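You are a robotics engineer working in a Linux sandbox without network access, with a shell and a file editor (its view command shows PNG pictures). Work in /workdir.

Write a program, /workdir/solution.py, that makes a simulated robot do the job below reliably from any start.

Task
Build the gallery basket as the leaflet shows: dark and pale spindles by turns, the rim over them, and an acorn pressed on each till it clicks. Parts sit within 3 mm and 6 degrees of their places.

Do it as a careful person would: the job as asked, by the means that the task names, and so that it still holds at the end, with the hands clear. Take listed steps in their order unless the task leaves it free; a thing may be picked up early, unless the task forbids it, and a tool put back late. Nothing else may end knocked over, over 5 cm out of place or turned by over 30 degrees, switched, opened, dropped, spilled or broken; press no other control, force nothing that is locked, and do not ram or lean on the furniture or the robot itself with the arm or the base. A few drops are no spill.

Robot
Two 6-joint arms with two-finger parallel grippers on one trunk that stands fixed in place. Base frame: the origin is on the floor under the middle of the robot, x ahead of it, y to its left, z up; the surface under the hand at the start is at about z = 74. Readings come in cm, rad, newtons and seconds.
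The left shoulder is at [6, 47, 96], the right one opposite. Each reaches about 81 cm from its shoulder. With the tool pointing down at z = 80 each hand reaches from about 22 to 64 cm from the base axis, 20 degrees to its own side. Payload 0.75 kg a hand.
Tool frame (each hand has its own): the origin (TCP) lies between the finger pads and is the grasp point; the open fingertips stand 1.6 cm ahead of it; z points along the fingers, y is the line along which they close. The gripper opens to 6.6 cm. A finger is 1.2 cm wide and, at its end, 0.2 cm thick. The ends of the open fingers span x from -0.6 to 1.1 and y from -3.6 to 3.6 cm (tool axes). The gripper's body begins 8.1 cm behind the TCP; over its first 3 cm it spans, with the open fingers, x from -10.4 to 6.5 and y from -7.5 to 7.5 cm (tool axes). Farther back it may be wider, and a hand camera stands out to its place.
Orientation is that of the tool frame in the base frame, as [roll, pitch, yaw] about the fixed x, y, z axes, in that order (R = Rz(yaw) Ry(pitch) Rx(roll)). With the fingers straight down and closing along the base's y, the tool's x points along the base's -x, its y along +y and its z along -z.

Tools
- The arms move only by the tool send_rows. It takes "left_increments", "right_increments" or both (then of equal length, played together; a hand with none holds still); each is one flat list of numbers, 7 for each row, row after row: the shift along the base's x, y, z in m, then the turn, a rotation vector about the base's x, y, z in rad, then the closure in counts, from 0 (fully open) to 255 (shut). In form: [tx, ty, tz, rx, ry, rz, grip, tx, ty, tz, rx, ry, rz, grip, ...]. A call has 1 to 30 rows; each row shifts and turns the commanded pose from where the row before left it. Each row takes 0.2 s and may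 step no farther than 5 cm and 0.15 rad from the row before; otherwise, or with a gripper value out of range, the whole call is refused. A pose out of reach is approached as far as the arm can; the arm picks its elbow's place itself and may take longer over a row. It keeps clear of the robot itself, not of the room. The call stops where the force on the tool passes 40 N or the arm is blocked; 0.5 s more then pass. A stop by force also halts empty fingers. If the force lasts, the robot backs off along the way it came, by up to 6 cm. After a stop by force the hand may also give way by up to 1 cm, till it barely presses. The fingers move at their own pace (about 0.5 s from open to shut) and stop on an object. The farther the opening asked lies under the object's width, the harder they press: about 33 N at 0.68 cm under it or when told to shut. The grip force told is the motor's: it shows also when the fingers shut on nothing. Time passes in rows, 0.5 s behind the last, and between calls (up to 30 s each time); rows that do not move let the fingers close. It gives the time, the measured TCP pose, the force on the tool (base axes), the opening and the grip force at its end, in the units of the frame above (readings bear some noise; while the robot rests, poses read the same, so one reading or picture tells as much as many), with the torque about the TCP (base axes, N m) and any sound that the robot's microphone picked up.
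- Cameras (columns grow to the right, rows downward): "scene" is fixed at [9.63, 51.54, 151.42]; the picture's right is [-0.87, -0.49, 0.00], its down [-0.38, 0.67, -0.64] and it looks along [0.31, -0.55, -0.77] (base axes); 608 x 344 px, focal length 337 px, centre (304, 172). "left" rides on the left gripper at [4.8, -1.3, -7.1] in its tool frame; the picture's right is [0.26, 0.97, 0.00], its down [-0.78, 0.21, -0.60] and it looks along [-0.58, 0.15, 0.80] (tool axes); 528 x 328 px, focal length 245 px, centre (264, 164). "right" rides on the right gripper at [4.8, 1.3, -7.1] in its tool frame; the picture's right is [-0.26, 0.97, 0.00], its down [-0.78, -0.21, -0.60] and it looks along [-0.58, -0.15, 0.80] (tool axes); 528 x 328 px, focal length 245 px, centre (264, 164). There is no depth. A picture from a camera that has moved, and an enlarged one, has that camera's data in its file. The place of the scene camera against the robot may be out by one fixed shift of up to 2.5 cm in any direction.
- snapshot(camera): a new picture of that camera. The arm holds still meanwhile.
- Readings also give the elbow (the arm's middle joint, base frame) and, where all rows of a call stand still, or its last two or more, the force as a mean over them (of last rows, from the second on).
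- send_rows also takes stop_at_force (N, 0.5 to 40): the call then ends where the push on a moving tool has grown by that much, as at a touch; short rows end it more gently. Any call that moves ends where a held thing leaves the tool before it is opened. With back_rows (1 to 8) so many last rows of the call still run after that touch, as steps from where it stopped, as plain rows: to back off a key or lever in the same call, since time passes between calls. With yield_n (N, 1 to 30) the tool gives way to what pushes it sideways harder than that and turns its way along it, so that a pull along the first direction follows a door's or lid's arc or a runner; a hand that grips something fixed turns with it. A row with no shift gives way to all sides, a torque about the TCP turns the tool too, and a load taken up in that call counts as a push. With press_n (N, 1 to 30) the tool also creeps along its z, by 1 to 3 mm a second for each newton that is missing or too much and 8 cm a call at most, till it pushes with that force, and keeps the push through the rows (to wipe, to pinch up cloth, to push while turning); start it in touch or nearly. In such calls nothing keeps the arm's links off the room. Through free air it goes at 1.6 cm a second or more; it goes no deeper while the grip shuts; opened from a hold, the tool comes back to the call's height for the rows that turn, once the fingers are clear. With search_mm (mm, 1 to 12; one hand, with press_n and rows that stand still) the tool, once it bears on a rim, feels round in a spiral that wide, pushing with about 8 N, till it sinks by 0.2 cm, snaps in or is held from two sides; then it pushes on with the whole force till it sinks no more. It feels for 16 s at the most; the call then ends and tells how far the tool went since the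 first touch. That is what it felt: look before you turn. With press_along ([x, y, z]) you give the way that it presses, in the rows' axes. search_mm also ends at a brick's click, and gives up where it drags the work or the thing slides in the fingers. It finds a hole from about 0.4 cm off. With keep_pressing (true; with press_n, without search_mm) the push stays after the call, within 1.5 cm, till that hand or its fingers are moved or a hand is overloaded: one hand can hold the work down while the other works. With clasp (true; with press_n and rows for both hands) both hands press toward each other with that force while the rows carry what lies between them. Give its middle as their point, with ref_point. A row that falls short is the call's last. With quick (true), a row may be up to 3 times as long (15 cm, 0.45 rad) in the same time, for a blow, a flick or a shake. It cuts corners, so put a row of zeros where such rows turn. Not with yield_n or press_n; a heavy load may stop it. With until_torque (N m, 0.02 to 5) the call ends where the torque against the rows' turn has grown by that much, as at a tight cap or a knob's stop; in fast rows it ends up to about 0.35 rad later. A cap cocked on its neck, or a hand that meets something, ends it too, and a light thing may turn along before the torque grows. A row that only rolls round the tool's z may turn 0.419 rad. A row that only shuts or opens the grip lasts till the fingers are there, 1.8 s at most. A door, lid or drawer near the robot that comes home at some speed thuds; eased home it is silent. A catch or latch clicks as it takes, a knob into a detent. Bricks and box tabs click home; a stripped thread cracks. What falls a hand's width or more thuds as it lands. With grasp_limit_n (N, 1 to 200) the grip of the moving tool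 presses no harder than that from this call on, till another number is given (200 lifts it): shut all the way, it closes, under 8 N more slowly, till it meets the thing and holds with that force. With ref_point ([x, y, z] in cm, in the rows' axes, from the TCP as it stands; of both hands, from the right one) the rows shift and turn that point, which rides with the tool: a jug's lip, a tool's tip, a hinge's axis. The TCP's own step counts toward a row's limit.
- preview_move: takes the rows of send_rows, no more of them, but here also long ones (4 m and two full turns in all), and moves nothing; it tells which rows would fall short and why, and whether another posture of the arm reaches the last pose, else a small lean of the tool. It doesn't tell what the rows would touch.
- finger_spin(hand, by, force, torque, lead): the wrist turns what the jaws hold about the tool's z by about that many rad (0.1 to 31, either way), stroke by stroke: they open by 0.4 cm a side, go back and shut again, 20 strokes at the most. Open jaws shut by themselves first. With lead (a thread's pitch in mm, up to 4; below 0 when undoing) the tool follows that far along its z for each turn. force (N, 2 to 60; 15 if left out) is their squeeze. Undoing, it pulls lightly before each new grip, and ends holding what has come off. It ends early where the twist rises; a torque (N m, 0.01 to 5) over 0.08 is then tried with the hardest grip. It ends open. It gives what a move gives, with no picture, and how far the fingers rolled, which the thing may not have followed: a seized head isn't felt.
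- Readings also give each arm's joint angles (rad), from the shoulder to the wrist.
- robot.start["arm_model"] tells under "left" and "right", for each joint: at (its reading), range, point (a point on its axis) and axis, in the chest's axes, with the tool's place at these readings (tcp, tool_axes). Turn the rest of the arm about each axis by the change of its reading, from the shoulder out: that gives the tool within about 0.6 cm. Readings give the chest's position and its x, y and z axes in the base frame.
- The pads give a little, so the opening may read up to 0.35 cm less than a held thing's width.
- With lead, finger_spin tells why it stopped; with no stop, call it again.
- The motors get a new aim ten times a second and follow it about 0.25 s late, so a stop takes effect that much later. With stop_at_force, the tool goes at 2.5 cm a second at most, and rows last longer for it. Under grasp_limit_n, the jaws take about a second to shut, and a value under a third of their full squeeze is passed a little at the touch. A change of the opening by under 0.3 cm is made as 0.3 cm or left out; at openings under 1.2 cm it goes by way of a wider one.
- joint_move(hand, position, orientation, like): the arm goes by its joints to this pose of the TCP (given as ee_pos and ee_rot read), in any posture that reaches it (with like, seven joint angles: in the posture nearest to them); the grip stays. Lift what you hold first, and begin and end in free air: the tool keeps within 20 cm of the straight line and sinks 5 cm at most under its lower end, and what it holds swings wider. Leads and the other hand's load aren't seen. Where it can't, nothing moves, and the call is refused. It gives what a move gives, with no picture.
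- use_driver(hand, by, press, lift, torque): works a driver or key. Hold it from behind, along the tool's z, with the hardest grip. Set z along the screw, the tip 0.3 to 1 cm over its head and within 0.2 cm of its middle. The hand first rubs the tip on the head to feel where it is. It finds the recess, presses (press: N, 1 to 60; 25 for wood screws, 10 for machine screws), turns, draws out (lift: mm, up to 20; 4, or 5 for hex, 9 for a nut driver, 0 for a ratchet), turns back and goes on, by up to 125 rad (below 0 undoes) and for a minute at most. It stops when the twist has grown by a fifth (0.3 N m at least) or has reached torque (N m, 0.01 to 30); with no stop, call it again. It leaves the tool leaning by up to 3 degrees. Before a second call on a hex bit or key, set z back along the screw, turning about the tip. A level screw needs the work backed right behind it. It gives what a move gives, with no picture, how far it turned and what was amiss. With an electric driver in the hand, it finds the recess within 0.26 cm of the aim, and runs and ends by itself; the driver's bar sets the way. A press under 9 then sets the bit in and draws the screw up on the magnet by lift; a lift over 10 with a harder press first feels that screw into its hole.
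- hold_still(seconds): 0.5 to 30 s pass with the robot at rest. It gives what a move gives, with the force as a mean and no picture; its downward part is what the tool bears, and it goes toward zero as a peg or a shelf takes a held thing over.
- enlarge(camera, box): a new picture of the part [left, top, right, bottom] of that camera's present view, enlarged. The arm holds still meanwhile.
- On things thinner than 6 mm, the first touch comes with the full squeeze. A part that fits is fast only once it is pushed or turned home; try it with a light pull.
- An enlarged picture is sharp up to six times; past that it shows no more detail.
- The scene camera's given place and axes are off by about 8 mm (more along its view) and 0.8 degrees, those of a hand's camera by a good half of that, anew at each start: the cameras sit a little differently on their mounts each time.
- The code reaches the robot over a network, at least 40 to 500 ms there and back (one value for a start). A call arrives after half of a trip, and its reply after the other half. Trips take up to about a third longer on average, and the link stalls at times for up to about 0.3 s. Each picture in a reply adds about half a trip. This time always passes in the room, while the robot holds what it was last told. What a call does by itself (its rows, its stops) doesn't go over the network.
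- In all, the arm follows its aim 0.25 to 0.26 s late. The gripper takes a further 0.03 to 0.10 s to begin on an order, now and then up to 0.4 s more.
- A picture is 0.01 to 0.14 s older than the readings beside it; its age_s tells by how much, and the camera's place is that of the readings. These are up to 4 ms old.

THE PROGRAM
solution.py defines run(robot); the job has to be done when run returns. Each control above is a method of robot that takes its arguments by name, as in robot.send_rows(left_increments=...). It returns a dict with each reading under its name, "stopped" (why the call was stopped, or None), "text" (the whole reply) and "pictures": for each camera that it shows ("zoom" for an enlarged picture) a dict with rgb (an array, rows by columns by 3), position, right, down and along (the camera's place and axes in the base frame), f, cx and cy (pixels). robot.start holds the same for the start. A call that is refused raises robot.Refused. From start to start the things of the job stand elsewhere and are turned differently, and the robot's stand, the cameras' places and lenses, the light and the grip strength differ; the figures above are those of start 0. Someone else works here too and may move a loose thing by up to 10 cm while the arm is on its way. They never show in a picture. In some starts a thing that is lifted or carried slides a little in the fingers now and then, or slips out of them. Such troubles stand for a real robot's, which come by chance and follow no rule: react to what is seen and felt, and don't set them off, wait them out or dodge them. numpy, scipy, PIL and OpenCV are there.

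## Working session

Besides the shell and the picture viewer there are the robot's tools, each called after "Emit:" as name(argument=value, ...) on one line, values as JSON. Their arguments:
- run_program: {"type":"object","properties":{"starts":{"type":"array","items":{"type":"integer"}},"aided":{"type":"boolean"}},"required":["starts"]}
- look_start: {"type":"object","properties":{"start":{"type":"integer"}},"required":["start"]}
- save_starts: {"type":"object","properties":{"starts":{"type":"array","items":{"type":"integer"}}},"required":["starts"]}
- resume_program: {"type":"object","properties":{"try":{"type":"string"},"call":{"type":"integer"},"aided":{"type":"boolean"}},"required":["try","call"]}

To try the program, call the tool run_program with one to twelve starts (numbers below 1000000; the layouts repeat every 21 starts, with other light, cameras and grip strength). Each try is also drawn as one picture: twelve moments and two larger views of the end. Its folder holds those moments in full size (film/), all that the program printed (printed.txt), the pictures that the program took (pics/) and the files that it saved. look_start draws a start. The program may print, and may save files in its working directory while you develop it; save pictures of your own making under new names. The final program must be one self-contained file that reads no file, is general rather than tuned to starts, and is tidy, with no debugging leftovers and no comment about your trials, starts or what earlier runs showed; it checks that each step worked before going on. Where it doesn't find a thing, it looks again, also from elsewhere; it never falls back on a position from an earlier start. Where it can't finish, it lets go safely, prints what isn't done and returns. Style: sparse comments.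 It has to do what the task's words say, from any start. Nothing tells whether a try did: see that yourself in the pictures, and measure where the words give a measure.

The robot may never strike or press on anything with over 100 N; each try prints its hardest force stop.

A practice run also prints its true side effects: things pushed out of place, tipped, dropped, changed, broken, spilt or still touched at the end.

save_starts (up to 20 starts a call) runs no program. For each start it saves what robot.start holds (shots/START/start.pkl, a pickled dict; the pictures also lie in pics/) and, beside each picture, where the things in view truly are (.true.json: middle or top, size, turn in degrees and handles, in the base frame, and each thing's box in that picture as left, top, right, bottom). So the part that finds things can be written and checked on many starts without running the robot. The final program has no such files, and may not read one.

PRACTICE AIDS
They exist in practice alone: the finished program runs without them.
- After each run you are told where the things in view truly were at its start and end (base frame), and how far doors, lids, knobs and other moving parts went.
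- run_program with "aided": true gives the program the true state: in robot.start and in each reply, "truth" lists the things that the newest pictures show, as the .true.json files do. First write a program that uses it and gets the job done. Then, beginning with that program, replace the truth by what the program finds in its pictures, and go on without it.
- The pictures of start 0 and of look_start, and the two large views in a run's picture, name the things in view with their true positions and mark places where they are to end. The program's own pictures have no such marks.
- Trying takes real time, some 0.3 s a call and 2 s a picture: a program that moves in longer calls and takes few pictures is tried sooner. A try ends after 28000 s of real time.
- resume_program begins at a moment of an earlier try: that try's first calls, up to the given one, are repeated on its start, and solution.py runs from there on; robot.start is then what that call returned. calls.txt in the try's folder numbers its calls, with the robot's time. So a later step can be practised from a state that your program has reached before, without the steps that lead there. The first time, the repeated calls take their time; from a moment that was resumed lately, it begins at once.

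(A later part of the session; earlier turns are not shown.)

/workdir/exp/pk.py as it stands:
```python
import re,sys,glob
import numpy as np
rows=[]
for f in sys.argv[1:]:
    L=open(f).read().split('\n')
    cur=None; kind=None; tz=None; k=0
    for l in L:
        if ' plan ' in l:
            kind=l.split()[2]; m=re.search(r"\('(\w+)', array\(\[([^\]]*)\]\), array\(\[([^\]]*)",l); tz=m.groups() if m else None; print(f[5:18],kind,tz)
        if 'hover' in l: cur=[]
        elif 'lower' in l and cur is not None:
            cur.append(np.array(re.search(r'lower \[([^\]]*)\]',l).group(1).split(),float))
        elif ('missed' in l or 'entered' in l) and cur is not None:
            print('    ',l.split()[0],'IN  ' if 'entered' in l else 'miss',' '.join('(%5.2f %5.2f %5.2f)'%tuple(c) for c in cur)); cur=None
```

View /workdir/tmp/a.png

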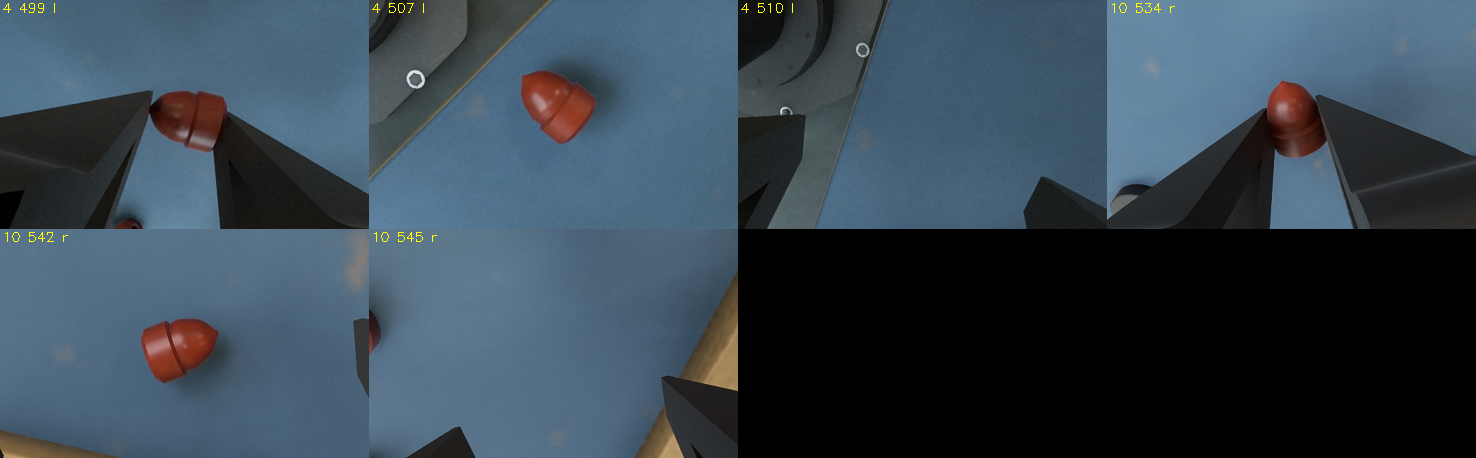

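```bash
cd /workdir; python3 exp/pk.py runs/026_start{7,4,10,2}/log.txt | grep -v acorn | cut -c1-110; grep -n -E "settle|hover|basket|in hand|missed" runs/026_start7/log.txt | awk -F'[][]' '$2>225 && $2<300' | cut -d: -f2 | cut -c1-100 | head -70
```

```text
026_start7/lo dark ('right', ' 0.49,  0.28, -0.83', '41.93,  2.53, 74.7 ')
     [241] miss (-0.12  0.03  0.93) (-0.21  0.01  0.66) (-0.03  0.23  0.65)
     [248] miss (-0.01  0.03  0.81) ( 0.02  0.10  0.62) ( 0.14  0.16  0.48)
     [265] miss (-0.00  0.15  0.74) ( 0.07  0.27  0.59) ( 0.16  0.44  0.58)
     [272] miss (-0.06 -0.13  0.76) (-0.09 -0.17  0.59) (-0.12 -0.13  0.61)
     [284] IN   (-0.02 -0.08  0.49) ( 0.03 -0.07 -0.03)
026_start7/lo dark ('right', ' 0.3 ,  0.25, -0.92', '31.36,  5.64, 74.73')
     [322] miss ( 0.00  0.15  0.78) ( 0.10  0.29  0.62) ( 0.15  0.46  0.57)
     [332] miss ( 0.13  0.04  0.69) ( 0.23  0.11  0.71)
     [349] miss ( 0.04  0.15  0.81) ( 0.10  0.29  0.58) ( 0.21  0.55  0.57)
     [358] miss ( 0.13  0.18  0.62) ( 0.23  0.27  0.60) ( 0.38  0.63  0.53)
     [372] miss ( 0.16 -0.00  1.11) ( 0.14 -0.03  0.78) ( 0.25  0.19  0.78)
     [380] miss (-0.05 -0.07  0.77) (-0.00  0.09  0.76)
     [390] miss ( 0.12  0.33  0.82) ( 0.20  0.51  0.79)
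     [397] miss (-0.01 -0.01  0.94) (-0.06  0.15  0.64) (-0.09  0.22  0.60)
     [410] miss ( 0.15  0.19  0.99) ( 0.19  0.24  0.99)
     [416] IN   (-0.09 -0.01  0.76) (-0.19 -0.04  0.32) (-0.27 -0.14 -0.04)
026_start7/lo dark ('right', ' 0.23,  0.19, -0.96', '38.74, -7.84, 74.63')
     [446] IN   ( 0.00  0.09  0.74) ( 0.02  0.15  0.58) ( 0.06  0.08  0.03)
026_start7/lo dark ('right', ' 0.17,  0.1 , -0.98', '28.07, -5.13, 74.71')
     [478] IN   ( 0.01 -0.07  0.58) ( 0.03 -0.05 -0.03)
026_start7/lo pale ('left', ' 0.,  0., -1.', '36.69,  6.38, 74.74')
     [509] IN   ( 0.08  0.01  0.69) ( 0.07  0.05  0.24) ( 0.06  0.05 -0.21)
026_start7/lo pale ('left', ' 0.,  0., -1.', '27.2 ,  0.84, 74.69')
     [540] IN   (-0.00  0.10  0.54) (-0.10  0.29 -0.21)
026_start7/lo pale ('left', ' 0.28, -0.1 , -0.96', '42.24, -3.06, 74.78')
     [574] IN   ( 0.12 -0.25  0.74) ( 0.20 -0.34  0.58) ( 0.18 -0.27 -0.14)
026_start7/lo pale ('left', ' 0.29, -0.05, -0.96', '32.77, -8.59, 74.78')
     [606] IN   (-0.04  0.08  0.61) (-0.09  0.12  0.31) (-0.06  0.12 -0.14)
026_start7/lo rim ('left', ' 0.,  0., -1.', '34.73, -1.05, 82.16')
     [637] IN   ( 0.02  0.06  0.57) ( 0.02  0.04  0.24) ( 0.01  0.09 -0.15)
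026_start4/lo dark ('right', ' 0.49,  0.28, -0.83', '42.9 ,  4.85, 74.7 ')
     [190] IN   (-0.04 -0.03  0.49) (-0.08 -0.07 -0.18)
026_start4/lo dark ('right', ' 0.34,  0.19, -0.92', '31.91,  4.91, 74.66')
     [223] IN   (-0.10  0.01  0.77) (-0.07 -0.04  0.23) (-0.07  0.03 -0.25)
026_start4/lo dark ('right', ' 0.26,  0.15, -0.96', '42.8 , -6.11, 74.68')
     [250] IN   (-0.01 -0.07  0.47) (-0.05 -0.11 -0.15)
026_start4/lo dark ('right', ' 0.19,  0.07, -0.98', '31.81, -6.04, 74.73')
     [278] miss ( 0.10  0.18  0.73) ( 0.27  0.38  0.71)
     [289] miss ( 0.06 -0.20  0.71) ( 0.13 -0.11  0.71) ( 0.24  0.02  0.72)
     [296] IN   (-0.10 -0.19  0.55) (-0.17 -0.26 -0.10)
026_start4/lo pale ('left', ' 0.37, -0.13, -0.92', '37.31, -8.37, 74.58')
     [335] IN   ( 0.09 -0.04  0.52) ( 0.10 -0.07  0.00)
026_start4/lo pale ('left', ' 0.09, -0.03, -1.  ', '29.63, -0.54, 74.76')
     [363] IN   (-0.02  0.11  0.57) (-0.09  0.23 -0.04)
026_start4/lo pale ('left', ' 0.1 , -0.02, -1.  ', '37.4 ,  7.18, 74.67')
     [391] IN   (-0.02  0.07  0.43) ( 0.00  0.03 -0.06)
026_start4/lo pale ('left', ' 0.29, -0.05, -0.96', '45.1 , -0.6 , 74.72')
     [423] miss ( 0.32 -0.15  0.75) ( 0.48 -0.33  0.74) ( 0.67 -0.58  0.71)
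     [429] miss ( 0.08 -0.03  0.97) ( 0.06 -0.02  0.71) ( 0.12 -0.13  0.70)
     [437] IN   (-0.09  0.18  0.71) (-0.06  0.21  0.39) (-0.17  0.27 -0.02)
026_start4/lo rim ('left', ' 0.,  0., -1.', '37.39, -0.57, 82.13')
     [475] IN   (-0.07 -0.18  0.87) (-0.05 -0.19  0.31) (-0.04 -0.22 -0.20)
026_start10/l dark ('right', ' 0.23,  0.19, -0.96', '36.24,  6.55, 74.7 ')
     [217] miss ( 0.26  0.06  0.77) ( 0.34  0.22  0.75)
     [224] miss (-0.00  0.00  0.75) ( 0.09  0.13  0.75)
     [237] IN   ( 0.13  0.13  0.78) ( 0.26  0.36  0.71) ( 0.23  0.34 -0.06)
026_start10/l dark ('right', ' 0.15,  0.13, -0.98', '46.63, -5.  , 74.66')
     [266] IN   (-0.27 -0.30 -0.12)
026_start10/l dark ('right', ' 0.,  0., -1.', '35.63, -4.48, 74.69')
     [296] IN   ( 0.02 -0.13  0.58) ( 0.23  0.24  0.50) ( 0.15  0.17 -0.30)
026_start10/l dark ('right', ' 0.42,  0.24, -0.88', '47.18,  5.75, 74.71')
     [329] IN   (-0.05 -0.09  0.18) (-0.19 -0.29 -0.44)
026_start10/l pale ('left', ' 0.19, -0.07, -0.98', '33.58,  1.15, 74.72')
     [360] miss ( 0.11 -0.22  0.67) ( 0.25 -0.44  0.66)
     [369] IN   (-0.09  0.14  0.59) (-0.06  0.01  0.51) (-0.06  0.13  0.24)
026_start10/l pale ('left', ' 0.19, -0.07, -0.98', '41.73,  8.2 , 74.64')
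     [400] miss ( 0.20 -0.17  0.68) ( 0.41 -0.37  0.69)
     [408] miss (-0.14  0.17  0.67) (-0.09  0.11  0.67) ( 0.06 -0.05  0.67)
     [418] IN   (-0.03  0.06  0.62) ( 0.06 -0.07  0.52) (-0.01 -0.02 -0.24)
026_start10/l pale ('left', ' 0.37, -0.13, -0.92', '40.22, -6.97, 74.69')
     [452] IN   (-0.02 -0.05  0.59) (-0.01 -0.08  0.16) (-0.03 -0.04 -0.25)
026_start10/l pale ('left', ' 0.29, -0.05, -0.96', '48.67,  0.  , 74.83')
     [482] IN   ( 0.21  0.05  0.59) ( 0.17 -0.02  0.55) ( 0.15 -0.08  0.00)
026_start10/l rim ('left', ' 0.,  0., -1.', '40.98,  0.68, 82.11')
     [511] IN   ( 0.06 -0.03  0.53) (-0.08  0.15 -0.39)
026_start2/lo dark ('right', ' 0.19,  0.07, -0.98', '30.84,  4.45, 74.7 ')
     [184] IN   (-0.01  0.17  0.74) ( 0.02  0.26  0.64) ( 0.07  0.28 -0.09)
026_start2/lo dark ('right', ' 0.09,  0.03, -1.  ', '42.3 , -6.02, 74.79')
     [210] IN   (-0.07 -0.09  0.56) (-0.18 -0.21 -0.26)
026_start2/lo dark ('right', ' 0.09,  0.05, -1.  ', '31.36, -6.5 , 74.73')
     [238] IN   ( 0.03  0.04  0.60) (-0.02 -0.07 -0.03)
026_start2/lo dark ('right', ' 0.26,  0.15, -0.96', '41.82,  4.78, 74.84')
     [275] IN   (-0.03  0.06  0.46) ( 0.00  0.05  0.04)
026_start2/lo pale ('left', ' 0.1 , -0.02, -1.  ', '28.78, -1.16, 74.68')
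     [305] IN   (-0.05  0.04  0.53) (-0.09  0.02 -0.07)
026_start2/lo pale ('left', ' 0.,  0., -1.', '36.23,  6.79, 74.67')
     [336] miss ( 0.04 -0.16  0.89) ( 0.13 -0.25  0.64) ( 0.24 -0.39  0.52)
     [344] miss (-0.16  0.19  0.73) (-0.15  0.17  0.70) (-0.15  0.16  0.69)
     [356] IN   ( 0.07 -0.13  0.76) ( 0.09 -0.16  0.53) (-0.01  0.01 -0.35)
026_start2/lo pale ('left', ' 0.19, -0.07, -0.98', '44.16, -0.4 , 74.66')
     [384] IN   ( 0.02 -0.08  0.56) ( 0.23 -0.28  0.50) ( 0.24 -0.26 -0.03)
026_start2/lo pale ('left', ' 0.26, -0.15, -0.96', '36.83, -8.58, 74.74')
     [416] IN   ( 0.00 -0.06  0.97) ( 0.07 -0.19  0.60) ( 0.08 -0.13 -0.08)
026_start2/lo rim ('left', ' 0.,  0., -1.', '36.45, -0.92, 82.16')
     [449] IN   ( 0.09 -0.01  0.55) ( 0.09 -0.02  0.11) ( 0.08 -0.02 -0.17)
     [531] IN   (-0.05 -0.12  0.46) (-0.04 -0.08 -0.14)
[226]   basket [0. 0. 0. 0. 0. 0.] share 0.00 n 0 doubt 7.940
[228]   basket [-0.02 -0.03  0.02  0.   -0.    0.  ] share 0.87 n 139 doubt 0.043
[230]   in hand [-0.11 -0.07  0.09  0.01 -0.02 -0.  ] shares [0.9] 173
[231]     settle [-0.01 -0.07  0.57] [ 0. -0.  0.]
[232]     settle [0.22 0.23 0.38] [-0.01  0.01 -0.  ]
[233]     settle [ 0.09 -0.06 -0.07] [-0.  0. -0.]
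[234]     settle [ 0.05 -0.1  -0.19] [-0.  0. -0.]
[235]     settle [-0.05 -0.12 -0.22] [ 0.  0. -0.]
[236]     settle [-0.13 -0.18 -0.27] [ 0. -0. -0.]
[237]     settle [-0.08 -0.09 -0.02] [ 0.01 -0.    0.  ]
[237]   hover [-0.08 -0.09  0.38]
[241]   missed
[243]     settle [0.09 0.15 0.71] [-0.  0. -0.]
[244]     settle [-0.05 -0.04  0.07] [-0.01  0.01 -0.01]
[244]   hover [-0.05 -0.04  0.47]
[248]   missed
[250]   basket [0. 0. 0. 0. 0. 0.] share 0.00 n 0 doubt 7.946
[254]   basket [-0.07 -0.    0.07  0.   -0.   -0.  ] share 0.90 n 145 doubt 0.043
[258]   in hand [ 0.21 -0.   -0.14  0.    0.03 -0.  ] shares [0.9] 171
[259]     settle [ 0.05 -0.35  0.3 ] [0. 0. 0.]
[260]     settle [ 0.11 -0.15  0.14] [0. 0. 0.]
[261]     settle [-0.02 -0.06  0.02] [0. 0. 0.]
[261]   hover [-0.02 -0.06  0.42]
[265]   missed
[267]     settle [0.04 0.1  0.75] [-0.  0.  0.]
[268]     settle [ 0.02 -0.05  0.18] [-0.01  0.01  0.  ]
[268]   hover [ 0.02 -0.05  0.58]
[272]   missed
[274]   basket [0. 0. 0. 0. 0. 0.] share 0.00 n 0 doubt 7.956
[276]   basket [ 0.02 -0.02  0.01  0.   -0.    0.  ] share 0.95 n 170 doubt 0.036
[278]   in hand [ 0.23 -0.   -0.21  0.    0.03 -0.  ] shares [0.89] 165
[279]     settle [ 0.26 -0.03  0.6 ] [-0.    0.01  0.01]
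[280]     settle [0.04 0.01 0.22] [-0. -0.  0.]
[281]     settle [-0.02  0.1   0.03] [-0. -0.  0.]
[282]     settle [ 0.02  0.01 -0.05] [-0.  0.  0.]
[282]   hover [0.02 0.01 0.35]
[293]     settle [0.08 0.15 0.13] [ 0. -0. -0.]
[296]     settle [-0.11 -0.06 -0.17] [ 0.   -0.01 -0.  ]
[296]     settle [-0.18 -0.12  0.3 ] [ 0.   -0.01 -0.  ]
[297]     settle [-0.1  -0.05 -0.09] [-0.  0. -0.]
```

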